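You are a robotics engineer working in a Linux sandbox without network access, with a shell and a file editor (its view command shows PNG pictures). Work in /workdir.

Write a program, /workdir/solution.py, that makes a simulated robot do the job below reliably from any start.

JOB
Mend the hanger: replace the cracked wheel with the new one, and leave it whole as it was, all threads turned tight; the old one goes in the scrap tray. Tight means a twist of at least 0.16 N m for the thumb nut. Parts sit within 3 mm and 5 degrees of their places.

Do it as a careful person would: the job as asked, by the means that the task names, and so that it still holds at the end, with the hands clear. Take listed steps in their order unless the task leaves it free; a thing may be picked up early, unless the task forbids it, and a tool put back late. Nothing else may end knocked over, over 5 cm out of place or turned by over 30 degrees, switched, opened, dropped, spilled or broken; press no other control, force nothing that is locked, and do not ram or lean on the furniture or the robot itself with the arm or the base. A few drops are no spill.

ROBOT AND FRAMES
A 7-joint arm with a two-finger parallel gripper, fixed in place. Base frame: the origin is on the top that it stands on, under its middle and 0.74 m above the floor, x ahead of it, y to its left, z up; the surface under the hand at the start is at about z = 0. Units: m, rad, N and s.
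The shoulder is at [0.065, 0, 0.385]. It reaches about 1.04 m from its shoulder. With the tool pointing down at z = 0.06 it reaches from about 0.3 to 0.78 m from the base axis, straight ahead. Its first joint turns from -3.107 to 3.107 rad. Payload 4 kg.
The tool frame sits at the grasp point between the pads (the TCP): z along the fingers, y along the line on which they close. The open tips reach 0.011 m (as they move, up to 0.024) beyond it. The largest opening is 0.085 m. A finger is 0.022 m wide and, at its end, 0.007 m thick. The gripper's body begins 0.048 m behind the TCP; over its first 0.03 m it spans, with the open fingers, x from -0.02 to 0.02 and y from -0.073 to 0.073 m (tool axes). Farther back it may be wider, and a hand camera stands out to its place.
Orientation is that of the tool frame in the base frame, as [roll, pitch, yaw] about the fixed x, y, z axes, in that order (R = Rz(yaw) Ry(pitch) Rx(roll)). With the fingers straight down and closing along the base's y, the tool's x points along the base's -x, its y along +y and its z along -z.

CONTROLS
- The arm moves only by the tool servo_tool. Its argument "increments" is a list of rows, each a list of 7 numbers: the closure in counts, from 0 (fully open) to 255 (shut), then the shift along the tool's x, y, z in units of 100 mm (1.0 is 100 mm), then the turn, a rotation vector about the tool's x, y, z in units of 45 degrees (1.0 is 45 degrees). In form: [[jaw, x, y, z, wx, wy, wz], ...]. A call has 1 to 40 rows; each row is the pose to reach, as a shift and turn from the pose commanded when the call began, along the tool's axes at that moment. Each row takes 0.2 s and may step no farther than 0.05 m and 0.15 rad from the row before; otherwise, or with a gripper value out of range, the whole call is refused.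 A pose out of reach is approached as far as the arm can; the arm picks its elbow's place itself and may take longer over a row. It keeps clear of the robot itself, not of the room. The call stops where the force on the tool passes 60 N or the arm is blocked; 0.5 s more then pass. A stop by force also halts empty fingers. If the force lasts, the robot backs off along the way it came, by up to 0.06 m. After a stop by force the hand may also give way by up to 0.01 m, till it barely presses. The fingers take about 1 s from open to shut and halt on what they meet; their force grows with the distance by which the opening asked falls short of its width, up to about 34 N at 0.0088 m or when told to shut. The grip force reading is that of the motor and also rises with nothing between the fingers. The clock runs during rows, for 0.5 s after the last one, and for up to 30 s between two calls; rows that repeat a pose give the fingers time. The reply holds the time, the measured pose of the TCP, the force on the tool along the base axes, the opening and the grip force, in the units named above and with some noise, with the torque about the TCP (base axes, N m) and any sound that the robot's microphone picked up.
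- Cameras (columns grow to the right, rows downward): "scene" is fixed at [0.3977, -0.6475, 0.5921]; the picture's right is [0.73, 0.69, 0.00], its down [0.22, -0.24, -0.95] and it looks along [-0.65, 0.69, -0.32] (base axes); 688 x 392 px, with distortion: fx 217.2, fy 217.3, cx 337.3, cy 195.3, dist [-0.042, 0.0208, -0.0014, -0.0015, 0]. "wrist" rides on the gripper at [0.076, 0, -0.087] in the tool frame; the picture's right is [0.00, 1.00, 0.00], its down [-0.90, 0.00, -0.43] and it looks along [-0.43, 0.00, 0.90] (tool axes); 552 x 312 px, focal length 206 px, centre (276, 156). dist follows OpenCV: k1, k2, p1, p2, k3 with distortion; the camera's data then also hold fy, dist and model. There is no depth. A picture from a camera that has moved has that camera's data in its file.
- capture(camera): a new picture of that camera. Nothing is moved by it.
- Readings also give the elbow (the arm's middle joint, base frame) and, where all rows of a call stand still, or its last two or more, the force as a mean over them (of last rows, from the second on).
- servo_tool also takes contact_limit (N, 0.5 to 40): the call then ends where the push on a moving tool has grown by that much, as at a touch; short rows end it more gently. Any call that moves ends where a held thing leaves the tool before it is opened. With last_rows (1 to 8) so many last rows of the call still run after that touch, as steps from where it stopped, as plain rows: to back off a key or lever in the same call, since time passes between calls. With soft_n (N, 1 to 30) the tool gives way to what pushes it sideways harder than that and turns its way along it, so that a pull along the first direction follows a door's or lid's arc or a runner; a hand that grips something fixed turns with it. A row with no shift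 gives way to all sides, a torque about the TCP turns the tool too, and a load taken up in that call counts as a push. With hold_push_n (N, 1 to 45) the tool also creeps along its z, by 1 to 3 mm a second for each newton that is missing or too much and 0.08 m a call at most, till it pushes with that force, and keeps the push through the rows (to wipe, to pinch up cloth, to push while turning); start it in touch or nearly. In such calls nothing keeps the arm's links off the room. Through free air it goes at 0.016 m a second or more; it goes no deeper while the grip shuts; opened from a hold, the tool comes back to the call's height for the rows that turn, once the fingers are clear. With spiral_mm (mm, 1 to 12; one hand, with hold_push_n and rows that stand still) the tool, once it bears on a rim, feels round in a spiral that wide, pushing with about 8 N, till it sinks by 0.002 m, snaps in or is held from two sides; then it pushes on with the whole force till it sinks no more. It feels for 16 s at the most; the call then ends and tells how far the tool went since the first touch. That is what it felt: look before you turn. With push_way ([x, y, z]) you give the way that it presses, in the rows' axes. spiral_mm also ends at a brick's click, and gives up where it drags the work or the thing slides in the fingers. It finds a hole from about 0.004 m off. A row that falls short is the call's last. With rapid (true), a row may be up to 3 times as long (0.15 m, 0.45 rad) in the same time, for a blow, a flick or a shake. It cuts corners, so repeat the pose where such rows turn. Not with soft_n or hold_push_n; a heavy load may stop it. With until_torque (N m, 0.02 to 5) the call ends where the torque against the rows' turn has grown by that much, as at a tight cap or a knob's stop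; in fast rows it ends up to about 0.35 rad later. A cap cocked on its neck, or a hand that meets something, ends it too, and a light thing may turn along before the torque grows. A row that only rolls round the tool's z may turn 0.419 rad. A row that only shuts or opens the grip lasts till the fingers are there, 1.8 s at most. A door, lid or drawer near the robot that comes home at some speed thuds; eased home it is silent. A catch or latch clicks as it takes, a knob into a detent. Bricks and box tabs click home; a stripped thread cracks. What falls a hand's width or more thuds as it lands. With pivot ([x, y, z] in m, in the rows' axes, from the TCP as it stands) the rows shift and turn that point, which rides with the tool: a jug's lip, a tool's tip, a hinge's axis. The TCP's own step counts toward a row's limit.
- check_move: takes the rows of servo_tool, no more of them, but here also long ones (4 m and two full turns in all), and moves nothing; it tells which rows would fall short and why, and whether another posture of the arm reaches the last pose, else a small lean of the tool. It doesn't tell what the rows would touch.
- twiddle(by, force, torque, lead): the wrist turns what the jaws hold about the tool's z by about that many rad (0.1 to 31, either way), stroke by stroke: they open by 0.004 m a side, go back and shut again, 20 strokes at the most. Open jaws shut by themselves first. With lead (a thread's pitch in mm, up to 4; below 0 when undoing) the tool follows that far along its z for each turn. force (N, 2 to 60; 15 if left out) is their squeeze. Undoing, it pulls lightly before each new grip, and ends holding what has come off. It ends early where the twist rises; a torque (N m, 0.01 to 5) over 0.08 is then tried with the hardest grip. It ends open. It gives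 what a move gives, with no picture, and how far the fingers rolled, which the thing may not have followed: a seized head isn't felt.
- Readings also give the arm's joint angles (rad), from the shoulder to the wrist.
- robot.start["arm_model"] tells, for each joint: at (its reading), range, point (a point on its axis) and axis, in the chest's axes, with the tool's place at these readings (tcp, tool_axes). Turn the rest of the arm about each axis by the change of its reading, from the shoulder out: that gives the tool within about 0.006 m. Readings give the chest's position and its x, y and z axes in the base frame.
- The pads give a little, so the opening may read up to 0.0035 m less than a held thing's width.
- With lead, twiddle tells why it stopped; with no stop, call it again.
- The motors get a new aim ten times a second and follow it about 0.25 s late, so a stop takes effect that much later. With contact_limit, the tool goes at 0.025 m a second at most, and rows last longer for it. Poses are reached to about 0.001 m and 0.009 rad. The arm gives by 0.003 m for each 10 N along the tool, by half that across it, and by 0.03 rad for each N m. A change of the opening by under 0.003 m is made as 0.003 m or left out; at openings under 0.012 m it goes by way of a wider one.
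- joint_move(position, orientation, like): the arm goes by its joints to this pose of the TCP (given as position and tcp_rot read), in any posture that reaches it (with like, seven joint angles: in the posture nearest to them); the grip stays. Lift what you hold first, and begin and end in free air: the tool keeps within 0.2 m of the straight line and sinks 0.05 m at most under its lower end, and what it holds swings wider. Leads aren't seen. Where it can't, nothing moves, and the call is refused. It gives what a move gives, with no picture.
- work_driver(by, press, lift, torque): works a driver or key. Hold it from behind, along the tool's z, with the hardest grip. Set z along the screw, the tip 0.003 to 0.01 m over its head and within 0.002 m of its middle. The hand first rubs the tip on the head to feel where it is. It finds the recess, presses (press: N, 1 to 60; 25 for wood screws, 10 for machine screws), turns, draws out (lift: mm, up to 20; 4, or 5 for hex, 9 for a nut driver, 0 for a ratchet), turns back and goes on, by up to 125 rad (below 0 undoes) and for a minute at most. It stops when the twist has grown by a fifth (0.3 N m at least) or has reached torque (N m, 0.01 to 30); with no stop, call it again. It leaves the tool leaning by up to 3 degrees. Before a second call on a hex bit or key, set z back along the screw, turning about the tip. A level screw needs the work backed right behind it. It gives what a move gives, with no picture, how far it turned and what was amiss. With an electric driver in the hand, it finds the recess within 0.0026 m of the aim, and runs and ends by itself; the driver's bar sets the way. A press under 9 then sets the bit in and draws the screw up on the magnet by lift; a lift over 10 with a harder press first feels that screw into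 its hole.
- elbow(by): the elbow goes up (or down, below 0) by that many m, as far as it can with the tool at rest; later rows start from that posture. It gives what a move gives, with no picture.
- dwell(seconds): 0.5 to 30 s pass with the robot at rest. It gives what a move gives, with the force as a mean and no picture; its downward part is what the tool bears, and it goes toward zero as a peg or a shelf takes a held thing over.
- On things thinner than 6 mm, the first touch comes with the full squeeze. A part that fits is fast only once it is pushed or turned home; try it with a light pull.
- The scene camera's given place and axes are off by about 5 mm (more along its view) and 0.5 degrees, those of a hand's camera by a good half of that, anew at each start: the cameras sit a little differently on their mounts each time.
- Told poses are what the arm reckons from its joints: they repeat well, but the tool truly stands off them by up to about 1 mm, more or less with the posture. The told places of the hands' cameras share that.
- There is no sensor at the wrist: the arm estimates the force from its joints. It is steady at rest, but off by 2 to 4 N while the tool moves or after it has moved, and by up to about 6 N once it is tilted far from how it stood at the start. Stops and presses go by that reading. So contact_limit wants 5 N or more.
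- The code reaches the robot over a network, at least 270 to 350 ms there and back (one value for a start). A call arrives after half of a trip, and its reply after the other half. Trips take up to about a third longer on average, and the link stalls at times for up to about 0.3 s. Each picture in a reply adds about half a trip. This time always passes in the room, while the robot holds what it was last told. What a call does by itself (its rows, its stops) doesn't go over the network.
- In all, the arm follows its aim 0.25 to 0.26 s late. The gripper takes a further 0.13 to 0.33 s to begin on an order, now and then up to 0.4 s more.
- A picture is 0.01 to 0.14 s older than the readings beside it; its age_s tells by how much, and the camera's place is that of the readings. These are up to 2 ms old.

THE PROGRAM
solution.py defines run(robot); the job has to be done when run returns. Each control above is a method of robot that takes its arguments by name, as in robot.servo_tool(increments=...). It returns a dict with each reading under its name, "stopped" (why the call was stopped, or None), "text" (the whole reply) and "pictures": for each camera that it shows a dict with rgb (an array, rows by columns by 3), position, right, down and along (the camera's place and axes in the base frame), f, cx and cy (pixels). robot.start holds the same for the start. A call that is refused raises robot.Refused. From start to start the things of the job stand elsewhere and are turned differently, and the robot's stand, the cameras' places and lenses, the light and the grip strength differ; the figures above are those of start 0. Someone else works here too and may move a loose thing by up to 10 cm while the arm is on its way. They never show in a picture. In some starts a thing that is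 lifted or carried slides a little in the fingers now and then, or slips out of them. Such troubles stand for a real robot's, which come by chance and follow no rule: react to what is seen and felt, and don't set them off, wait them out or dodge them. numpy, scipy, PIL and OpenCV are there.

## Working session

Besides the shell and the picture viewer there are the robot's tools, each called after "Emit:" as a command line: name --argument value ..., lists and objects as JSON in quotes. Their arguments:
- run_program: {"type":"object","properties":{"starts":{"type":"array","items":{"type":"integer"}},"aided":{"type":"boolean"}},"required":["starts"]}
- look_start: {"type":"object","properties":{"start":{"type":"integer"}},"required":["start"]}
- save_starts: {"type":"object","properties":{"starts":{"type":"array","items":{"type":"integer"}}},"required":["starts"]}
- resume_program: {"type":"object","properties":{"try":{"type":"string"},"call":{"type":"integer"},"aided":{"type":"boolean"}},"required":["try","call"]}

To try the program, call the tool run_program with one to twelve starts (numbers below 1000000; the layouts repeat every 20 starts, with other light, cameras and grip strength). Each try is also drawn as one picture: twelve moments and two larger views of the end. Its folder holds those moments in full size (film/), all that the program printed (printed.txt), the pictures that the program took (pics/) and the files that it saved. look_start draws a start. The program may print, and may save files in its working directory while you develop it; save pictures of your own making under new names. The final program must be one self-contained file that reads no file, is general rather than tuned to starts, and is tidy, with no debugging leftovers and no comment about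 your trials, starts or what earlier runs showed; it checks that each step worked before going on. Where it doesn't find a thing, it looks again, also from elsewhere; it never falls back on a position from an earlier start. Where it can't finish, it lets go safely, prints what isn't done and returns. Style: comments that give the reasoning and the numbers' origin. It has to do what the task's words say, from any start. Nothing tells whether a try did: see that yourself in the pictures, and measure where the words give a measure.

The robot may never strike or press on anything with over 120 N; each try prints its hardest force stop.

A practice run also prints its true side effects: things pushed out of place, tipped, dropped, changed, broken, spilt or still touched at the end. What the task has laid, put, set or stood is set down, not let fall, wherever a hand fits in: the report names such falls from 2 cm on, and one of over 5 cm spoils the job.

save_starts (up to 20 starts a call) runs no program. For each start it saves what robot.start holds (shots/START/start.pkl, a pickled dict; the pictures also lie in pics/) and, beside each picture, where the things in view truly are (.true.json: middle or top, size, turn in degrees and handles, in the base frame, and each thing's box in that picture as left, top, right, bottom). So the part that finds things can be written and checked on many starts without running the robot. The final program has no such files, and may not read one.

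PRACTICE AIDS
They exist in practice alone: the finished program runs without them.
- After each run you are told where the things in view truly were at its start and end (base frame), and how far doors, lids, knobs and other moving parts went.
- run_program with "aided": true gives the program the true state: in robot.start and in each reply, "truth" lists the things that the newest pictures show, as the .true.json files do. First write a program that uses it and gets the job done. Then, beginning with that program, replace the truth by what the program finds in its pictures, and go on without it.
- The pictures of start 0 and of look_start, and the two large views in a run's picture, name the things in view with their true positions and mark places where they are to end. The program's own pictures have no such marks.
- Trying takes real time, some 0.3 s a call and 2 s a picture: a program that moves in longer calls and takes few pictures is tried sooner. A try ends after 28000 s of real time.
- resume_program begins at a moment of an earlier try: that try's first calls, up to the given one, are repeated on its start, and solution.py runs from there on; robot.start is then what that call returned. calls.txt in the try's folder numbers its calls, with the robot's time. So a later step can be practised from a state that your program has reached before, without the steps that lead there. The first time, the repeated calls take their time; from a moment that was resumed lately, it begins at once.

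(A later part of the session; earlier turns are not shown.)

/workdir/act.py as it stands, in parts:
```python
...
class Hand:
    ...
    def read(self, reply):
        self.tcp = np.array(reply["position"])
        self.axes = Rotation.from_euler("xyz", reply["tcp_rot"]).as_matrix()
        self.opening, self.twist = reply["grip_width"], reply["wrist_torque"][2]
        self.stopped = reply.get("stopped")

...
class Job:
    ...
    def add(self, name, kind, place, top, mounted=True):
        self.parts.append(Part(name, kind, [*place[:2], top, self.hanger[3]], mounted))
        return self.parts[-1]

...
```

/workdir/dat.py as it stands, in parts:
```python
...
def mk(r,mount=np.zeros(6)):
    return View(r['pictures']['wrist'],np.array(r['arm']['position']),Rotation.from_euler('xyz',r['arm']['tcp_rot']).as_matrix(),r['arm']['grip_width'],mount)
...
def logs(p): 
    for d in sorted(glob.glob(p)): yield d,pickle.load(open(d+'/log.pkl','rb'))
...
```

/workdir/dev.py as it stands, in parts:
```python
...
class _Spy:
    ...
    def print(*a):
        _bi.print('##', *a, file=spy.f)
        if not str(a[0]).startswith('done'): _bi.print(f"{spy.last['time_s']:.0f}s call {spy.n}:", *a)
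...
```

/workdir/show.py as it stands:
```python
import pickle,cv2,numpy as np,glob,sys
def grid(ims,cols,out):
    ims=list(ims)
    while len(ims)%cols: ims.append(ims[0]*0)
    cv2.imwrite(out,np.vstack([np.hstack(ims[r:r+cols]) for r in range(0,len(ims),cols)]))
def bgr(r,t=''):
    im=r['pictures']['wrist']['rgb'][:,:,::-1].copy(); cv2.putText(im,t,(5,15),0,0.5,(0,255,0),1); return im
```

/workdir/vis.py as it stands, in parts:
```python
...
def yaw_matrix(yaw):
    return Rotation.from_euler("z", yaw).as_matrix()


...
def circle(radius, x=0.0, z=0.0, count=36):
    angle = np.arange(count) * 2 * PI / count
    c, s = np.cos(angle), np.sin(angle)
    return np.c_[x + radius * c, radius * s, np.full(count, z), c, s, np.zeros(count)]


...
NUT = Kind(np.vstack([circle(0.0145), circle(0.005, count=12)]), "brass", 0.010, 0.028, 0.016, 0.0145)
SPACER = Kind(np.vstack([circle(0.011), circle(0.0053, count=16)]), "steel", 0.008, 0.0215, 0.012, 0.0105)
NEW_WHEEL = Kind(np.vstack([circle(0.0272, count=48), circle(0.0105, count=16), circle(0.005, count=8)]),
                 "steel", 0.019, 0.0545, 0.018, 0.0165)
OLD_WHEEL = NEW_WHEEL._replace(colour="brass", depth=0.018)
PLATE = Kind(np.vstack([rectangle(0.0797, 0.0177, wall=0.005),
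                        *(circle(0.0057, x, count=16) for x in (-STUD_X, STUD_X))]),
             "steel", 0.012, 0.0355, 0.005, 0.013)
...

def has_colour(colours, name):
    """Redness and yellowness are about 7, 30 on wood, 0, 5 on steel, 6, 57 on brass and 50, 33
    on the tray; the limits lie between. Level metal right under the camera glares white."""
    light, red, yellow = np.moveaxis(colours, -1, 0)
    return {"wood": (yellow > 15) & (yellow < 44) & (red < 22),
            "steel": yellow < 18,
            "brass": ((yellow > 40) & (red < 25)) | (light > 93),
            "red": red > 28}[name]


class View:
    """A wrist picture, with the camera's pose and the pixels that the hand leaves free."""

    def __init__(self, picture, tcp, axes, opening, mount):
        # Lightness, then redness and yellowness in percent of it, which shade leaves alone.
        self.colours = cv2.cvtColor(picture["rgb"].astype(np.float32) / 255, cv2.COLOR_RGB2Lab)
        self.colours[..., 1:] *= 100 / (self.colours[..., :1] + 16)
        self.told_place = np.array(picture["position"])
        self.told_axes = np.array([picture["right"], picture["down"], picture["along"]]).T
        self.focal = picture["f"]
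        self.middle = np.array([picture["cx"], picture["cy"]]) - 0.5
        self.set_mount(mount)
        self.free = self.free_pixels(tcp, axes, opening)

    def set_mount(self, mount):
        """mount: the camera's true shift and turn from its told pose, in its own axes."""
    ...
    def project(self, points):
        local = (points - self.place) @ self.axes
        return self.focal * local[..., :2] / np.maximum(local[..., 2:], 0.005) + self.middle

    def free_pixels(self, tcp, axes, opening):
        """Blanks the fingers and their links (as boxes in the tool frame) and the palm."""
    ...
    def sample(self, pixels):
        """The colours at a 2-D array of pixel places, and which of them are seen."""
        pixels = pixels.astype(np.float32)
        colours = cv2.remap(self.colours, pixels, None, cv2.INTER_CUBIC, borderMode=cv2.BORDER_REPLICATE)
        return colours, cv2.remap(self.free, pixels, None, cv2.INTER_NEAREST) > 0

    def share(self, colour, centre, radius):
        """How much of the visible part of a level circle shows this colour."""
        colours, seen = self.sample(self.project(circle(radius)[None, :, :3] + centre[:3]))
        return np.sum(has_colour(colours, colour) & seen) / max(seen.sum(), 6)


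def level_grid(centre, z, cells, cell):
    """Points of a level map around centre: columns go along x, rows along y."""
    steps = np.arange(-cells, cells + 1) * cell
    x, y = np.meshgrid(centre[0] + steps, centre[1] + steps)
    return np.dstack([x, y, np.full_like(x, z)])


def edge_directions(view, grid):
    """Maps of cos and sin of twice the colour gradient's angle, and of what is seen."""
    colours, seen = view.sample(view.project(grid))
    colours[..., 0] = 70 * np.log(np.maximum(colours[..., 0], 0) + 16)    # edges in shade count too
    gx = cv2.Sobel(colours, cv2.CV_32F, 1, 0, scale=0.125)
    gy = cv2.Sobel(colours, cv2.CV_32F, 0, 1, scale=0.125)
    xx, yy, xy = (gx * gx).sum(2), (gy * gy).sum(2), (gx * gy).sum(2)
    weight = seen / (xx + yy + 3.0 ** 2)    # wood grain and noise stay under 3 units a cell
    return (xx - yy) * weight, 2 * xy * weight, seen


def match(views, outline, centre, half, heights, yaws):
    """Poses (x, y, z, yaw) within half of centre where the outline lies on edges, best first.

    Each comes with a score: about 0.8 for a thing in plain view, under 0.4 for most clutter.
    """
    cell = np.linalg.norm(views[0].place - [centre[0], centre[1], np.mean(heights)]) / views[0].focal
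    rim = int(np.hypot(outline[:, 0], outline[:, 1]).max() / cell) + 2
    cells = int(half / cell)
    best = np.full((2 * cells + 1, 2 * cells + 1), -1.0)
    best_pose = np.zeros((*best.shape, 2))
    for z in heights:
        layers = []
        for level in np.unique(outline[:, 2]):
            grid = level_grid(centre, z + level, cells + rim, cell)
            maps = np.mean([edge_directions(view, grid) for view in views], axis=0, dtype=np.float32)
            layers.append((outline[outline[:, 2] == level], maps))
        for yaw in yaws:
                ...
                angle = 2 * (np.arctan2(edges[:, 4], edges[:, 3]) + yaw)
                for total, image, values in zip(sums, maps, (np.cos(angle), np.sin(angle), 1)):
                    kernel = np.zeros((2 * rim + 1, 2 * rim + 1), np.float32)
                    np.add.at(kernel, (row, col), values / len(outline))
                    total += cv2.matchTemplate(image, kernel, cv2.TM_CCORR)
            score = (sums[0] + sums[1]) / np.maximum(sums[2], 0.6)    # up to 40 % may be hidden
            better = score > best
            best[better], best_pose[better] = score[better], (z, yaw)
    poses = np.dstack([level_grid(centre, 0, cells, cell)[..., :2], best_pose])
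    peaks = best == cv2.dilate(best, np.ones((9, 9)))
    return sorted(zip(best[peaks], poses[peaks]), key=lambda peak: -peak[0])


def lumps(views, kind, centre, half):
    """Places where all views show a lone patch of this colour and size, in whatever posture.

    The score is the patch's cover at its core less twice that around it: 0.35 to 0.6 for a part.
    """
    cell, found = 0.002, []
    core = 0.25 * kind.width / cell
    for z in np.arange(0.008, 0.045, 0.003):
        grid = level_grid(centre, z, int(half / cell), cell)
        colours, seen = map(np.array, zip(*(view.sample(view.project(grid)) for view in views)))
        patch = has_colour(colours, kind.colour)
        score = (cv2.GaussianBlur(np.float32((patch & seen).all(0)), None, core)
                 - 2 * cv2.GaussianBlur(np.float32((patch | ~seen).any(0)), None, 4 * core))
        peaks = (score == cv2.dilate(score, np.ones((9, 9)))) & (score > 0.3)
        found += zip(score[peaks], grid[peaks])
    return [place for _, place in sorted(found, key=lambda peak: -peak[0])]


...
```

```bash
cd /workdir && cat > t14.py <<'E'
from dat import *
L=pickle.load(open('runs/019_start315/log.pkl','rb')); M=pickle.load(open('runs/019_start319/log.pkl','rb'))
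for i in (41,42):
    r=L[i]; v=mk(r,r['mount']); print(v.share('brass',np.array([.434,.048,.016]),.01))
    c,s=v.sample(v.project(circle(.01)[None,:,:3]+[.434,.048,.016])); print(np.round(c[0,::4]),s.mean())
S=[i for i,r in enumerate(M) if 'search' in r['tag']][-20:]
grid([bgr(L[41],'315'),bgr(L[42],'315')]+[bgr(M[i],str(i)) for i in (S[0],S[1],S[4],S[5],S[14],S[15],S[16])],3,'view/a.png')
E
python t14.py
```

```text
0.4166666666666667
[[87.  2. 17.]
 [86.  0. 25.]
 [85. -2. 37.]
 [83. -0. 43.]
 [82.  1. 46.]
 [83.  1. 44.]
 [85. -2. 40.]
 [86. -1. 30.]
 [86.  1. 21.]] 1.0
0.0
[[89.  3. 13.]
 [90.  4. 12.]
 [90.  3. 15.]
 [90.  0. 22.]
 [89. -3. 35.]
 [87. -2. 38.]
 [90. -3. 34.]
 [89. -1. 28.]
 [90.  1. 20.]] 1.0
```

View /workdir/view/a.png

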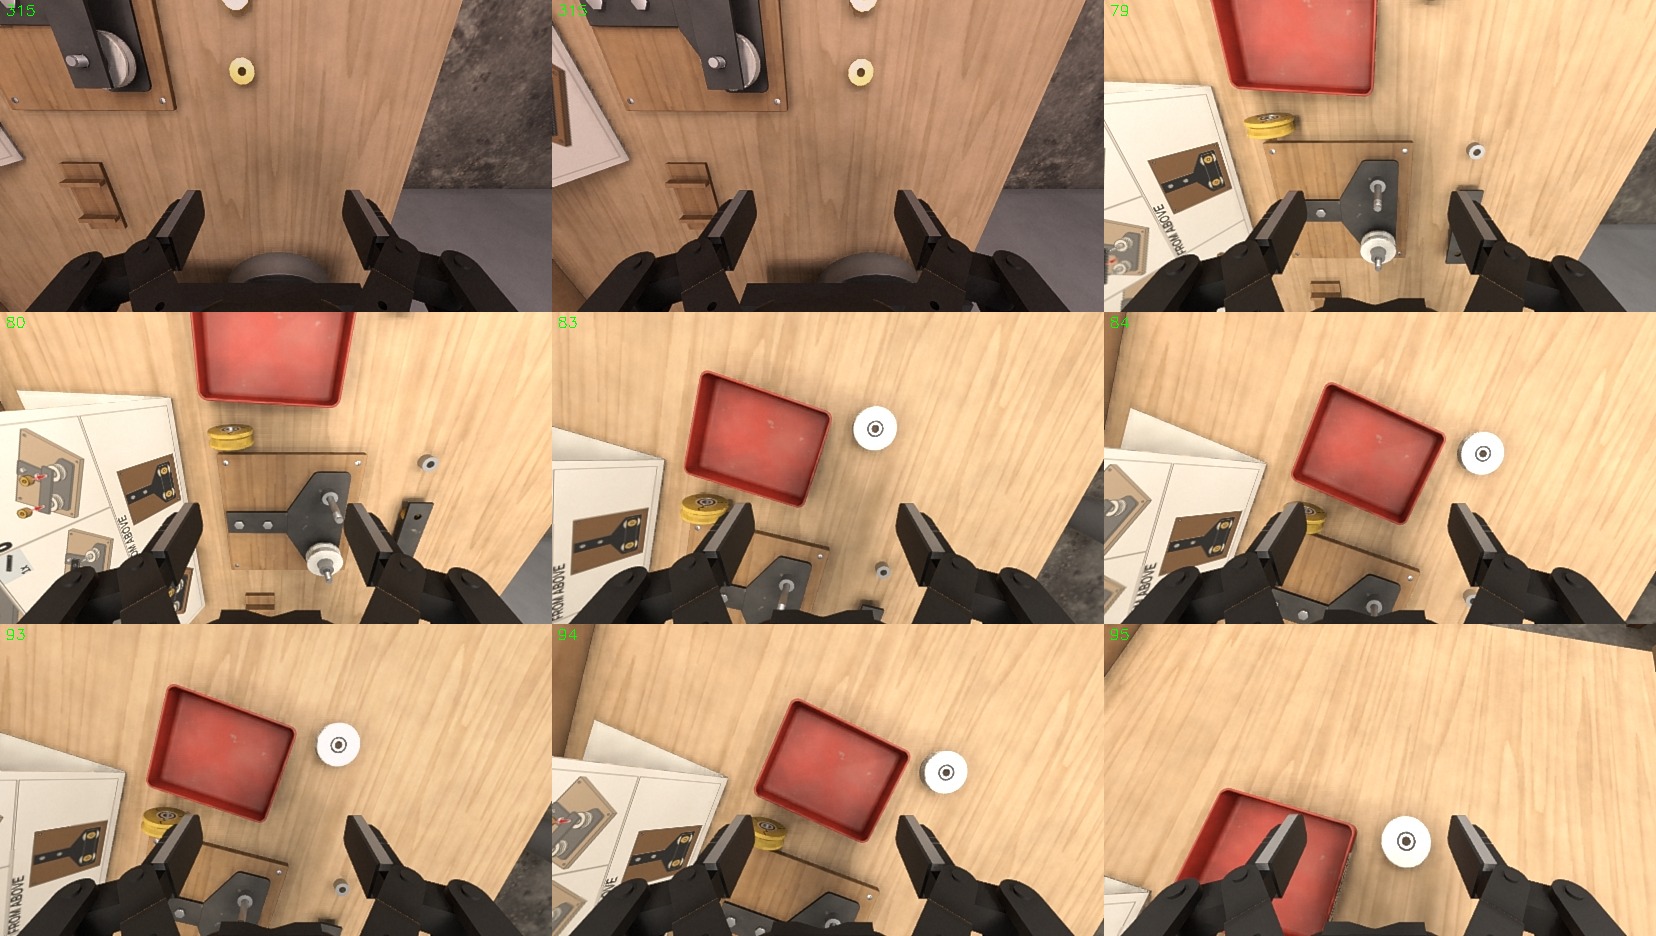

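```bash
cd /workdir && cp act.py act_v2.py && cp vis.py vis_v2.py && python - <<'E'
s=open('vis.py').read()
old=s[s.index('def has_colour'):s.index('class View')]
s=s.replace(old,'')
s=s.replace('''    def share(self, colour, centre, radius):
        """How much of the visible part of a level circle shows this colour."""
        colours, seen = self.sample(self.project(circle(radius)[None, :, :3] + centre[:3]))
        return np.sum(has_colour(colours, colour) & seen) / max(seen.sum(), 6)
''','''    def shows(self, colour, points):
        """At which of a 2-D array of points this colour shows, and which of them are seen.

        Redness and yellowness are about 7, 30 on wood, 0, 5 on steel, 6, 57 on brass and the
        old wheel, and 50, 33 on the tray; the limits lie between. Right under the camera a
        level brass face glares white.
        """
        colours, seen = self.sample(self.project(points))
        light, red, yellow = np.moveaxis(colours, -1, 0)
        shown = {"wood": (yellow > 15) & (yellow < 44) & (red < 22),
                 "steel": yellow < 18,
                 "yellow": (yellow > 40) & (red < 25),
                 "brass": ((yellow > 40) & (red < 25)) | (light > self.glare),
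                 "red": red > 28}[colour]
        return shown & seen, seen

    def share(self, colour, centre, radius):
        """How much of the visible part of a level circle shows this colour."""
        shown, seen = self.shows(colour, circle(radius)[None, :, :3] + centre[:3])
        return shown.sum() / max(seen.sum(), 6)
''')
s=s.replace('''        self.free = self.free_pixels(tcp, axes, opening)
''','''        self.free = self.free_pixels(tcp, axes, opening)
        self.glare = (np.median(self.colours[self.free > 0, 0]) + 100) / 2    # halfway to white
''')
s=s.replace('colour="brass", depth=0.018','colour="yellow", depth=0.018')
old=s[s.index('    best = np.full((2 * cells + 1'):s.index('    poses = np.dstack')]
s=s.replace(old,'''    levels = [outline[outline[:, 2] == level] for level in np.unique(outline[:, 2])]

    def scores(maps, yaw):
        sums = np.zeros((3, *best.shape))
        for edges, images in zip(levels, maps):
            col, row = np.round(yaw_matrix(yaw)[:2, :2] @ edges[:, :2].T / cell).astype(int) + rim
            angle = 2 * (np.arctan2(edges[:, 4], edges[:, 3]) + yaw)
            for total, image, values in zip(sums, images, (np.cos(angle), np.sin(angle), 1)):
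                kernel = np.zeros((2 * rim + 1, 2 * rim + 1), np.float32)
                np.add.at(kernel, (row, col), values / len(outline))
                total += cv2.matchTemplate(image, kernel, cv2.TM_CCORR)
        return (sums[0] + sums[1]) / np.maximum(sums[2], 0.6)    # up to 40 % may be hidden

    best = np.full((2 * cells + 1, 2 * cells + 1), -1.0)
    best_pose = np.zeros((*best.shape, 2))
    for z in heights:
        grids = [level_grid(centre, z + edges[0, 2], cells + rim, cell) for edges in levels]
        all_maps = [[edge_directions(view, grid) for grid in grids] for view in views]
        for yaw in yaws:
            score = np.min([scores(maps, yaw) for maps in all_maps], axis=0)    # all must agree
            better = score > best
            best[better], best_pose[better] = score[better], (z, yaw)
''')
s=s.replace("    return (xx - yy) * weight, 2 * xy * weight, seen\n","    return np.float32([(xx - yy) * weight, 2 * xy * weight, seen])\n")
s=s.replace('''        colours, seen = map(np.array, zip(*(view.sample(view.project(grid)) for view in views)))
        patch = has_colour(colours, kind.colour)
        score = (cv2.GaussianBlur(np.float32((patch & seen).all(0)), None, core)
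''','''        patch, seen = np.swapaxes([view.shows(kind.colour, grid) for view in views], 0, 1)
        score = (cv2.GaussianBlur(np.float32(patch.all(0)), None, core)
''')
open('vis.py','w').write(s)
E
cat > t15.py <<'E'
from dat import *
import multiprocessing as mp
KS={'thumb nut':NUT,'steel spacer':SPACER,'wheel':NEW_WHEEL,'cracked wheel':OLD_WHEEL}
def one(d):
    cv2.setNumThreads(1)
    L=pickle.load(open(d+'/log.pkl','rb')); out=[]
    S=[r for r in L if 'search' in r['tag']]; seenk=set()
    for a,b in zip(S[::2],S[1::2]):
        c=(np.array(a['arm']['position'])+b['arm']['position'])/2
        if abs(a['arm']['tcp_rot'][1])>0.05 or a['arm']['grip_width']<0.08: continue
        key=tuple(np.round(c/0.03))
        if key in seenk: continue
        seenk.add(key)
        V=[mk(r,r['mount']) for r in (a,b)]
        ALL={(t['name'],tuple(t['centre'])):t for t in a['truth']+b['truth'] if 'centre' in t}.values()
        for n,k in KS.items():
            T=[t for t in ALL if t['name']==n]
            C=[(s,p) for s,p in match(V,k.outline,c,0.13,k.height+np.arange(0,0.085,0.005),[0]) if s>0.3]
            C=[(s,p,[v.share(k.colour,p,k.face) for v in V]) for s,p in C]
            out.append(dict(d=d,n=n,c=c,h=a['hanger'],T=T,ALL=list(ALL),C=C,call=a['n']))
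    return out
if __name__=='__main__':
    with mp.Pool(6) as p: R=sum(p.map(one,sorted(glob.glob('runs/01[89]_*'))),[])
    pickle.dump(R,open('t15.pkl','wb')); print(len(R))
E
nproc; time python t15.py
```

```text
2
764
real	2m42.075s
user	5m12.961s
sys	0m7.149s
```

```bash
cd /workdir && cat > t16.py <<'E'
from dat import *
R=pickle.load(open('t15.pkl','rb'))
KS={'thumb nut':NUT,'steel spacer':SPACER,'wheel':NEW_WHEEL,'cracked wheel':OLD_WHEEL}
for n,k in KS.items():
    tp=[];fp=[];miss=[];stud=[];odd=[]
    for r in R:
        if r['n']!=n: continue
        hit=set()
        for s,p,sh in r['C']:
            ok=max(sh)>0.6
            t=min(r['ALL'],key=lambda t:np.linalg.norm(np.array(t['centre'])-p[:3]+[0,0,k.height/2]))
            e=(p[:3]-[0,0,k.height/2]-t['centre'])*1000
            if t['name']==n and np.hypot(*e[:2])<6 and abs(e[2])<8:
                hit.add(tuple(t['centre']))
                if 10<t['tilt']<170: odd.append(round(float(s),2))
                elif t['centre'][2]>0.03: stud.append((round(float(s),2),round(max(sh),1)))
                else: tp.append((s,max(sh),min(sh)))
            elif ok and s>0.42: fp.append((round(float(s),2),t['name'][-7:],t['tilt'],np.round(e).astype(int).tolist(),round(min(sh),1)))
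        for t in r['T']:
            if np.abs(np.array(t['centre'])[:2]-r['c'][:2]).max()<0.125 and tuple(t['centre']) not in hit and not 10<t['tilt']<170 and t['centre'][2]<0.03:
                miss.append(np.round((np.array(t['centre'])-r['c'])[:2]*1000).astype(int).tolist())
    tp=np.array(tp)
    print(n,len(tp),'score pct',np.round(np.percentile(tp[:,0],[0,5,10,20,50]),2),'maxshare',np.round(np.percentile(tp[:,1],[0,2,5,10]),2),'minshare',np.round(np.percentile(tp[:,2],[0,2,5,10]),2))
    print('  miss',len(miss),miss[:14]); print('  odd',sorted(odd)[-8:]); print('  stud',sorted(stud)[::max(1,len(stud)//8)])
    fp=sorted(fp,reverse=True); 
    fp2=[f for f in fp if not (n=='steel spacer' and 'wheel' in f[1] and np.hypot(*f[3][:2])<5)]
    print('  fp',len(fp),len(fp2),fp2[:8])
E
python t16.py
```

```text
Traceback (most recent call last):
  File "/workdir/t16.py", line 11, in <module>
    t=min(r['ALL'],key=lambda t:np.linalg.norm(np.array(t['centre'])-p[:3]+[0,0,k.height/2]))
ValueError: min() iterable argument is empty
```

```bash
cd /workdir && ls -la vis.py act.py t15.pkl t16.py && sed -i "s/        if r\['n'\]!=n: continue/        if r['n']!=n: continue\n        r['ALL']=r['ALL'] or [dict(name='nothing',centre=[9,9,9],tilt=0)]/" t16.py && python t16.py
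```

```text
-rw-r--r-- 1 agent agent  33687 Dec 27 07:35 act.py
-rw-r--r-- 1 agent agent 582984 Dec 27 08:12 t15.pkl
-rw-r--r-- 1 agent agent   1742 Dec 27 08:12 t16.py
-rw-r--r-- 1 agent agent  15562 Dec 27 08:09 vis.py
thumb nut 99 score pct [0.37 0.78 0.8  0.83 0.86] maxshare [0.75 1.   1.   1.  ] minshare [0.63 0.83 0.97 1.  ]
  miss 25 [[-91, -1], [-90, 0], [-55, -3], [45, -2], [-49, -35], [-62, -87], [-63, 11], [-50, 0], [49, 0], [-100, -106], [0, -107], [-71, -10], [17, -22], [-90, -1]]
  odd [0.46, 0.48, 0.5, 0.5, 0.52, 0.57, 0.69, 0.72]
  stud [(0.58, np.float64(1.0)), (0.59, np.float64(1.0)), (0.61, np.float64(1.0)), (0.67, np.float64(1.0)), (0.76, np.float64(1.0)), (0.76, np.float64(1.0)), (0.77, np.float64(1.0)), (0.77, np.float64(1.0)), (0.82, np.float64(1.0)), (0.83, np.float64(1.0)), (0.87, np.float64(1.0)), (0.87, np.float64(1.0))]
  fp 30 30 [(0.91, 'nothing', 0, [-8519, -8959, -8992], np.float64(1.0)), (0.85, 'nothing', 0, [-8449, -8956, -8992], np.float64(1.0)), (0.85, 'nothing', 0, [-8619, -8962, -8992], np.float64(1.0)), (0.65, 'umb nut', 0, [9, 0, 10], np.float64(1.0)), (0.65, 'd wheel', 0, [-1, 1, 4], np.float64(0.5)), (0.62, 'd wheel', 0, [-1, 0, 4], np.float64(0.6)), (0.62, ' spacer', 0, [-1, -1, -6], np.float64(0.4)), (0.58, 'umb nut', 0, [0, -9, 15], np.float64(1.0))]
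steel spacer 33 score pct [0.48 0.58 0.61 0.64 0.88] maxshare [1. 1. 1. 1.] minshare [0.82 0.93 1.   1.  ]
  miss 2 [[-124, 121], [-124, 121]]
  odd [0.47, 0.48, 0.48, 0.49, 0.49, 0.5, 0.54, 0.55]
  stud [(0.3, np.float64(1.0)), (0.38, np.float64(1.0)), (0.4, np.float64(1.0)), (0.42, np.float64(1.0)), (0.44, np.float64(1.0)), (0.46, np.float64(1.0)), (0.48, np.float64(1.0)), (0.62, np.float64(1.0)), (0.65, np.float64(1.0))]
  fp 87 18 [(0.96, 'ap tray', 0, [2, -1, -2], np.float64(1.0)), (0.92, 'wheel', 38, [7, 1, 5], np.float64(0.9)), (0.82, 'ap tray', 0, [-1, 0, -2], np.float64(1.0)), (0.62, 'nothing', 0, [-8545, -8811, -8944], np.float64(1.0)), (0.58, 'wheel', 0, [8, -8, 17], np.float64(1.0)), (0.55, 'wheel', 0, [-3, -7, 17], np.float64(1.0)), (0.53, 'd wheel', 0, [13, -8, 17], np.float64(0.6)), (0.52, ' spacer', 0, [7, 1, 7], np.float64(1.0))]
wheel 38 score pct [0.42 0.54 0.65 0.77 0.84] maxshare [1. 1. 1. 1.] minshare [1. 1. 1. 1.]
  miss 1 [[-104, 97]]
  odd [0.6]
  stud [(0.31, np.float64(0.9)), (0.41, np.float64(0.6)), (0.49, np.float64(1.0)), (0.53, np.float64(1.0)), (0.54, np.float64(1.0)), (0.56, np.float64(1.0)), (0.6, np.float64(1.0)), (0.68, np.float64(1.0)), (0.72, np.float64(1.0))]
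  fp 9 9 [(0.74, 'wheel', 0, [5, -3, 5], np.float64(1.0)), (0.72, 'wheel', 0, [-2, -6, 10], np.float64(1.0)), (0.67, 'wheel', 0, [-2, -9, 15], np.float64(1.0)), (0.66, 'nothing', 0, [-8444, -8760, -8956], np.float64(1.0)), (0.56, 'nothing', 0, [-8553, -8761, -8956], np.float64(1.0)), (0.55, 'wheel', 0, [8, -9, 15], np.float64(1.0)), (0.55, ' spacer', 0, [5, 0, -5], np.float64(1.0)), (0.47, 'wheel', 0, [8, -10, 15], np.float64(1.0))]
cracked wheel 15 score pct [0.83 0.84 0.86 0.87 0.92] maxshare [0.97 0.98 0.99 1.  ] minshare [0.89 0.91 0.95 0.98]
  miss 0 []
  odd [0.69]
  stud [(0.31, np.float64(0.1)), (0.33, np.float64(0.4)), (0.62, np.float64(0.9)), (0.65, np.float64(0.9)), (0.66, np.float64(0.9)), (0.67, np.float64(1.0)), (0.67, np.float64(1.0)), (0.68, np.float64(0.9)), (0.68, np.float64(1.0)), (0.71, np.float64(1.0)), (0.77, np.float64(0.9)), (0.81, np.float64(1.0))]
  fp 7 7 [(0.67, ' spacer', 0, [1, -7, -5], np.float64(0.9)), (0.65, 'nothing', 0, [-8544, -8812, -8956], np.float64(0.9)), (0.62, 'd wheel', 0, [10, -4, 10], np.float64(0.9)), (0.58, 'd wheel', 0, [4, -11, 15], np.float64(0.9)), (0.56, 'd wheel', 0, [5, -5, 5], np.float64(0.8)), (0.51, 'd wheel', 0, [9, -9, 10], np.float64(1.0)), (0.5, 'd wheel', 0, [5, -4, 5], np.float64(0.8))]
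```

```bash
cd /workdir && python - <<'E'
s=open('vis.py').read()
s=s.replace('''    peaks = best == cv2.dilate(best, np.ones((9, 9)))
    return sorted(zip(best[peaks]''','''    # A thing also scores a little at wrong heights, up to 15 mm beside its true place.
    peaks = best == cv2.dilate(best, np.ones([2 * int(0.018 / cell) + 1] * 2))
    return sorted(zip(best[peaks]''')
s=s.replace("core = 0.25 * kind.width / cell","core = 0.43 * kind.height / cell")
s=s.replace("np.arange(0.008, 0.045, 0.003)","np.arange(0.008, kind.width + 0.02, 0.003)")
open('vis.py','w').write(s)
E
cat > t17.py <<'E'
from dat import *
import vis_v2
cv2.setNumThreads(1)
KS={'thumb nut':NUT,'steel spacer':SPACER,'wheel':NEW_WHEEL,'cracked wheel':OLD_WHEEL}
diff=[]
for d,L in logs('runs/01[89]_*'):
    for r in [r for r in L if 'park' in r['tag']][:2]:
        v=mk(r,r['mount']); g=level_grid(r['arm']['position'],0,60,0.004)
        c,seen=v.sample(v.project(g)); a=vis_v2.has_colour(cv2.blur(c,(3,3)),'wood')&seen
        b=cv2.medianBlur(np.uint8(v.shows('wood',g)[0]),3)>0
        k=np.ones((25,15)); diff.append((int((cv2.erode(np.uint8(a),k)>0).sum()),int((cv2.erode(np.uint8(b),k)>0).sum())))
    S=[r for r in L if 'search' in r['tag']]; seenk=set()
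    for a,b in zip(S[::2],S[1::2]):
        c=(np.array(a['arm']['position'])+b['arm']['position'])/2
        if a['arm']['grip_width']<0.08: continue
        for n in ('wheel','cracked wheel'):
            k=KS[n]
            odd=[t for t in a['truth']+b['truth'] if t['name']==n and 10<t['tilt']<170]
            if not odd: continue
            V=[mk(r,r['mount']) for r in (a,b)]
            P=lumps(V,k,odd[0]['centre'],0.13)
            print(d[-3:],n,odd[0]['tilt'],np.round((np.array(odd[0]['centre'])-c)[:2]*1000),[np.round((p-odd[0]['centre'])*1000).astype(int).tolist() for p in P[:2]])
print(diff)
E
python t17.py
```

```text
315 wheel 20 [71. -2.] [[-102, -130, -4], [-100, -130, -1]]
317 cracked wheel 16 [-55.  11.] []
319 cracked wheel 90 [ 4. 95.] []
319 cracked wheel 90 [  3. 235.] []
319 cracked wheel 90 [-91. 109.] []
319 cracked wheel 90 [144.  95.] []
319 cracked wheel 90 [-107.  239.] []
319 cracked wheel 90 [144. 235.] []
319 cracked wheel 90 [ 3. 74.] []
319 cracked wheel 90 [-87.  91.] []
319 cracked wheel 90 [-151.  129.] []
319 cracked wheel 90 [  3. 375.] []
320 wheel 48 [-70.   9.] [[68, -130, -24], [68, -130, -18]]
320 wheel 38 [-9.  7.] []
[(3297, 3289), (3251, 3245), (3500, 3358), (3299, 3298), (2976, 3042), (3556, 3550), (1680, 1503), (2302, 2139), (2500, 2468), (1906, 2108), (3847, 3821), (3827, 3810), (3246, 3250), (4079, 4139), (3149, 3148), (4151, 4149), (3182, 3250), (4004, 3864), (3358, 3313), (1832, 1883), (2285, 2430), (2652, 2665), (2622, 2623), (2819, 2830), (2628, 2638), (2472, 2521), (2694, 2738), (1151, 1122), (2060, 2020), (1565, 1454), (1516, 1486), (3054, 3068), (3070, 3088), (3050, 3024), (3091, 3038), (2917, 2868), (2317, 2300), (2489, 2492), (3252, 3264), (2510, 2528), (2737, 2589), (3087, 3087), (3249, 3206), (1312, 1389), (1922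, 1912)]
```

```bash
cd /workdir && cat > t18.py <<'E'
from dat import *
M=pickle.load(open('runs/019_start319/log.pkl','rb'))
S=[r for r in M if 'search' in r['tag']][-20:]
ims=[]
for a,b in list(zip(S[::2],S[1::2]))[:1]+list(zip(S[::2],S[1::2]))[6:7]:
    V=[mk(r,r['mount']) for r in (a,b)]; t=np.array([.646,.323,.028])
    print(np.round(V[0].sample(V[0].project(level_grid(t,.035,3,.004)))[0][...,2]))
    for z in (0.02,0.03,0.04,0.05):
        g=level_grid(t,z,50,0.002); patch,seen=np.swapaxes([v.shows('yellow',g) for v in V],0,1); core=0.43*18/2
        A=cv2.GaussianBlur(np.float32(patch.all(0)),None,core); B=cv2.GaussianBlur(np.float32((patch|~seen).any(0)),None,4*core)
        i=np.unravel_index(np.argmax(A-2*B),A.shape); print(z,A[i],B[i],np.round((g[i]-t)*1000))
        ims.append(cv2.resize(np.uint8(np.dstack([patch[0],patch[1],~seen.all(0)]))*255,None,fx=3,fy=3,interpolation=0))
grid(ims,4,'view/a.png')
E
python t18.py
```

```text
[[60. 63. 59. 63. 52. 42. 22.]
 [61. 62. 58. 57. 61. 33. 10.]
 [61. 61. 60. 54. 65. 20. 21.]
 [61. 60. 61. 52. 61. 27. 35.]
 [63. 60. 63. 53. 75. 43. 47.]
 [64. 61. 67. 55. 61. 33. 59.]
 [66. 61. 69. 56. 63. 56. 47.]]
0.02 0.88939893 0.37589175 [-8. 18. -8.]
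0.03 0.88272953 0.35957828 [-4. 14.  2.]
0.04 0.8725506 0.3564506 [-2. 10. 12.]
0.05 0.85123885 0.35795814 [ 2.  4. 22.]
[[59. 64. 61. 64. 57. 42. 31.]
 [60. 63. 60. 58. 61. 36. 20.]
 [62. 62. 58. 56. 63. 16. 16.]
 [63. 59. 62. 55. 61. 22. 31.]
 [65. 58. 66. 56. 74. 40. 41.]
 [65. 60. 68. 57. 66. 37. 62.]
 [66. 61. 67. 57. 66. 57. 53.]]
0.02 0.894533 0.36832634 [-6. 16. -8.]
0.03 0.8860465 0.35359186 [-4. 14.  2.]
0.04 0.88214827 0.35419354 [-2. 10. 12.]
0.05 0.86557025 0.35711896 [ 2.  4. 22.]
```

View /workdir/view/a.png

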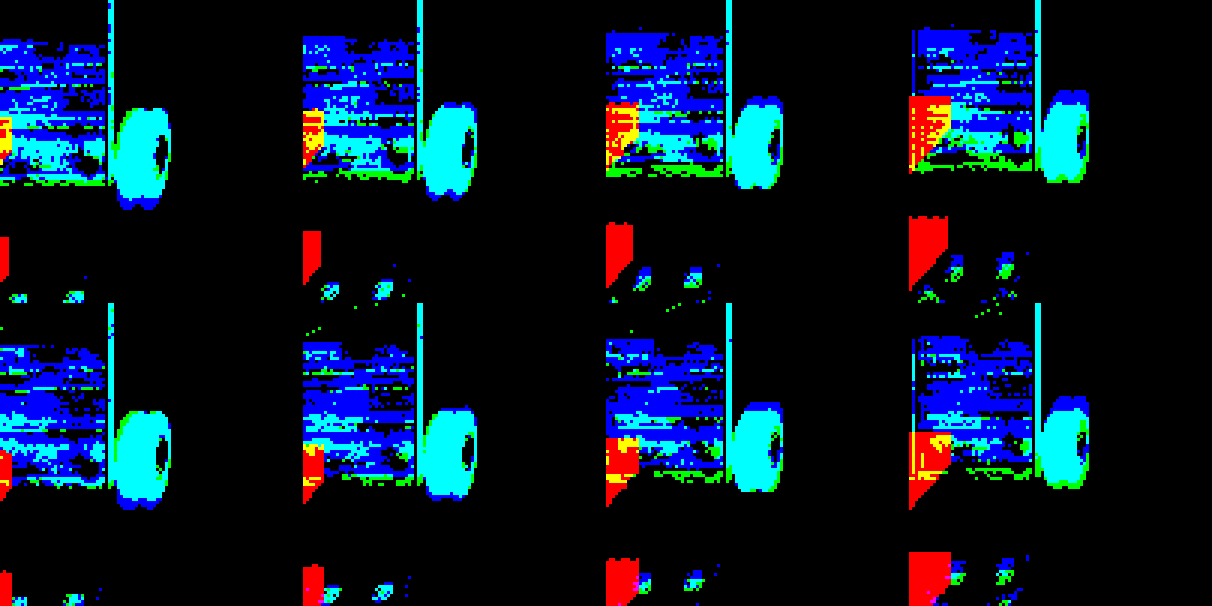

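```bash
cd /workdir && cat > t19.py <<'E'
from dat import *
cv2.setNumThreads(1)
for d,L in logs('runs/01[379]_*'):
    r=L[0]; v=mk(r); h=[x['hanger'] for x in L if x['hanger'] is not None][-1]
    med=np.median(v.colours[v.free>0],axis=0)
    r=[x for x in L if 'survey' in x['tag']][4]; v=mk(r,L[-1]['mount']); med2=np.median(v.colours[v.free>0],axis=0)
    def at(pts):
        c,s=v.sample(v.project(np.array(pts)[None]@yaw_matrix(h[3]).T+h[:3]*[1,1,0])); return c[0][s[0]]
    board=at([[x,y,.012] for x in np.arange(.04,.1,.005) for y in np.arange(.07,.14,.005)])
    nut=at(circle(.01,.055,.082)[:,:3]); 
    wheel=at([p for x in(.055,-.055) for p in circle(.023,x,.048)[:,:3] if abs(p[1])>.02]); wheel=wheel[wheel[:,2]>25]
    print(d[-3:],'bench',np.round(med),np.round(med2),'board',np.round(np.percentile(board[:,2],[50,95])),'nut',np.round(np.percentile(nut[:,2],[10,50])),np.round(np.median(nut[:,0])),'wheel',np.round(np.median(wheel[:,2])) if len(wheel) else None)
E
python t19.py
```

```text
119 bench [64.  2. 21.] [71.  2. 21.] board [31. 33.] nut [52. 53.] 52.0 wheel 49.0
230 bench [65.  8. 30.] [75.  9. 32.] board [41. 43.] nut [57. 59.] 39.0 wheel 56.0
300 bench [66.  4. 25.] [83.  4. 26.] board [37. 39.] nut [55. 56.] 47.0 wheel 56.0
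301 bench [71.  6. 20.] [76.  6. 21.] board [31. 33.] nut [53. 53.] 52.0 wheel 50.0
302 bench [88.  1. 17.] [89.  3. 22.] board [33. 35.] nut [55. 56.] 62.0 wheel 53.0
303 bench [84.  2. 21.] [85.  7. 24.] board [34. 36.] nut [55. 55.] 59.0 wheel 54.0
304 bench [68. 10. 29.] [80. 11. 29.] board [38. 41.] nut [57. 58.] 55.0 wheel 57.0
305 bench [63.  9. 33.] [74. 10. 33.] board [42. 44.] nut [60. 60.] 52.0 wheel 57.0
306 bench [63.  5. 29.] [71.  5. 29.] board [39. 42.] nut [57. 58.] 42.0 wheel 56.0
307 bench [69.  7. 30.] [83.  8. 30.] board [40. 42.] nut [58. 59.] 61.0 wheel 56.0
308 bench [64. 10. 32.] [69. 11. 33.] board [42. 44.] nut [59. 60.] 47.0 wheel 57.0
309 bench [74.  6. 28.] [74.  8. 29.] board [38. 40.] nut [58. 58.] 56.0 wheel 54.0
311 bench [79.  5. 29.] [91.  1. 29.] board [43. 45.] nut [59. 60.] 59.0 wheel 57.0
312 bench [65.  8. 25.] [70. 10. 26.] board [36. 38.] nut [55. 55.] 44.0 wheel 54.0
313 bench [70.  9. 25.] [81.  9. 25.] board [35. 37.] nut [54. 55.] 49.0 wheel 52.0
314 bench [76.  5. 21.] [86.  7. 24.] board [34. 36.] nut [55. 55.] 61.0 wheel 51.0
315 bench [61. 17. 30.] [67. 17. 31.] board [40. 42.] nut [58. 59.] 44.0 wheel 55.0
316 bench [69.  5. 26.] [72.  6. 28.] board [38. 41.] nut [55. 57.] 48.0 wheel 56.0
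317 bench [66.  8. 25.] [71.  8. 26.] board [36. 37.] nut [55. 56.] 43.0 wheel 54.0
318 bench [65.  6. 26.] [74.  7. 27.] board [37. 39.] nut [57. 57.] 52.0 wheel 55.0
319 bench [72.  9. 30.] [82.  9. 31.] board [40. 42.] nut [58. 59.] 53.0 wheel 55.0
320 bench [66. 11. 30.] [76. 13. 31.] board [41. 43.] nut [58. 59.] 46.0 wheel 58.0
321 bench [67.  5. 24.] [71.  6. 25.] board [35. 36.] nut [55. 55.] 48.0 wheel 52.0
322 bench [65. 11. 33.] [72. 12. 34.] board [43. 44.] nut [60. 60.] 48.0 wheel 58.0
323 bench [61.  8. 30.] [66.  8. 31.] board [40. 42.] nut [57. 58.] 43.0 wheel 54.0
330 bench [77.  3. 18.] [83.  6. 21.] board [31. 33.] nut [52. 53.] 51.0 wheel 51.0
```

```bash
cd /workdir && cat > t20.py <<'E'
from dat import *
cv2.setNumThreads(1)
KS={'steel spacer':SPACER,'wheel':NEW_WHEEL,'hanger cover plate':PLATE}
for d,L in logs('runs/01[379]_*'):
    vals={n:[] for n in KS}; meds=[]; lo=[]
    for r in L[:40]:
        v=mk(r,r['mount']); px=v.colours[v.free>0]; med=np.median(px,axis=0); meds.append(med)
        if 'park' in r['tag'] and r['hanger'] is not None:
            g=level_grid(r['hanger'][:3]+[0.05,-0.15,0],0,20,0.004); c,s=v.sample(v.project(g)); 
            if s.sum()>300: lo.append(np.percentile(c[s][:,2],[15,50,90]).tolist()+[np.percentile(c[s][:,1],90)])
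        for t in r['truth']:
            if t['name'] in KS and t['centre'][2]<0.03 and not 10<t['tilt']<170:
                k=KS[t['name']]; c,s=v.sample(v.project(circle(k.face)[None,:,:3]+t['centre']+[0,0,k.height/2]))
                if s.all(): vals[t['name']].append(np.median(c[0,:,2]))
    meds=np.array(meds)
    print(d[-3:],'med yellow',np.round(np.percentile(meds[:,2],[0,50,100])),'red',np.round(np.percentile(meds[:,1],[0,50,100])),'bench y15/50/90,r90',np.round(np.median(lo,axis=0)),*[np.round(np.percentile(x,[50,80])) if x else None for x in vals.values()])
E
python t20.py
```

```text
119 med yellow [20. 21. 23.] red [1. 2. 2.] bench y15/50/90,r90 [19. 20. 22.  3.] [-5. -4.] [-2. -2.] [-2. -2.]
230 med yellow [30. 31. 33.] red [8. 8. 9.] bench y15/50/90,r90 [20. 32. 35. 10.] [4. 5.] [5. 9.] [9. 9.]
300 med yellow [25. 26. 28.] red [3. 4. 7.] bench y15/50/90,r90 [25. 27. 29.  8.] [0. 6.] [-0.  3.] [4. 5.]
301 med yellow [20. 21. 22.] red [6. 6. 7.] bench y15/50/90,r90 [19. 20. 22.  7.] [-5. -2.] [-2. -1.] [-3. -1.]
302 med yellow [14. 22. 25.] red [0. 2. 7.] bench y15/50/90,r90 [21. 22. 24.  7.] [-0.  0.] [-0.  0.] [1. 2.]
303 med yellow [21. 24. 26.] red [2. 7. 8.] bench y15/50/90,r90 [22. 24. 26.  9.] [-1.  0.] [0. 2.] [2. 2.]
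304 med yellow [28. 29. 31.] red [ 9. 10. 12.] bench y15/50/90,r90 [27. 29. 31. 12.] [3. 4.] [1. 6.] [6. 7.]
305 med yellow [32. 33. 35.] red [ 7. 10. 10.] bench y15/50/90,r90 [31. 32. 35. 10.] [7. 8.] [ 3. 11.] [11. 11.]
306 med yellow [28. 29. 31.] red [4. 5. 6.] bench y15/50/90,r90 [28. 29. 31.  7.] [4. 5.] [-0.  6.] [8. 8.]
307 med yellow [30. 30. 32.] red [7. 8. 9.] bench y15/50/90,r90 [29. 30. 32.  9.] [4. 5.] [4. 8.] [ 8. 11.]
308 med yellow [31. 32. 35.] red [ 9. 11. 12.] bench y15/50/90,r90 [25. 33. 36. 12.] [7. 8.] [ 3. 10.] [11. 11.]
309 med yellow [27. 28. 30.] red [6. 7. 8.] bench y15/50/90,r90 [18. 28. 30.  9.] [3. 4.] [3. 6.] [6. 6.]
311 med yellow [27. 29. 35.] red [-3.  4. 11.] bench y15/50/90,r90 [27. 29. 33.  4.] [4. 9.] [0. 2.] [12. 12.]
312 med yellow [22. 25. 28.] red [ 4.  9. 11.] bench y15/50/90,r90 [ 2. 25. 29. 11.] [-0.  0.] [1. 3.] [2. 3.]
313 med yellow [24. 25. 26.] red [7. 9. 9.] bench y15/50/90,r90 [24. 25. 27. 10.] [-2.  0.] [0. 1.] [-4. -3.]
314 med yellow [21. 24. 26.] red [ 5.  9. 10.] bench y15/50/90,r90 [24. 26. 44. 14.] None [1. 2.] None
315 med yellow [28. 30. 32.] red [15. 17. 18.] bench y15/50/90,r90 [29. 30. 32. 18.] None [7. 7.] None
316 med yellow [26. 27. 37.] red [ 4.  6. 54.] bench y15/50/90,r90 [ 4. 28. 31.  9.] [1. 3.] [1. 3.] [5. 6.]
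317 med yellow [24. 26. 28.] red [7. 8. 9.] bench y15/50/90,r90 [13. 26. 28. 10.] [-1.  3.] [1. 2.] [3. 3.]
318 med yellow [26. 27. 28.] red [6. 7. 8.] bench y15/50/90,r90 [26. 28. 56.  8.] None [-0.  0.] [4. 5.]
319 med yellow [27. 30. 33.] red [ 4.  9. 10.] bench y15/50/90,r90 [30. 31. 34. 11.] None [-0.  0.] None
320 med yellow [29. 31. 33.] red [ 8. 12. 14.] bench y15/50/90,r90 [30. 31. 34. 14.] [5. 6.] [2. 8.] [ 9. 10.]
321 med yellow [22. 24. 26.] red [5. 6. 6.] bench y15/50/90,r90 [23. 24. 26.  7.] [-2. -1.] [1. 2.] [1. 2.]
322 med yellow [32. 33. 35.] red [11. 12. 13.] bench y15/50/90,r90 [32. 33. 36. 13.] [7. 8.] [2. 9.] [6. 6.]
323 med yellow [30. 30. 32.] red [8. 8. 9.] bench y15/50/90,r90 [30. 32. 34. 10.] None [1. 2.] None
330 med yellow [18. 21. 26.] red [2. 5. 9.] bench y15/50/90,r90 [20. 22. 24.  8.] [-4. -0.] [-0.  0.] [-2. -2.]
```

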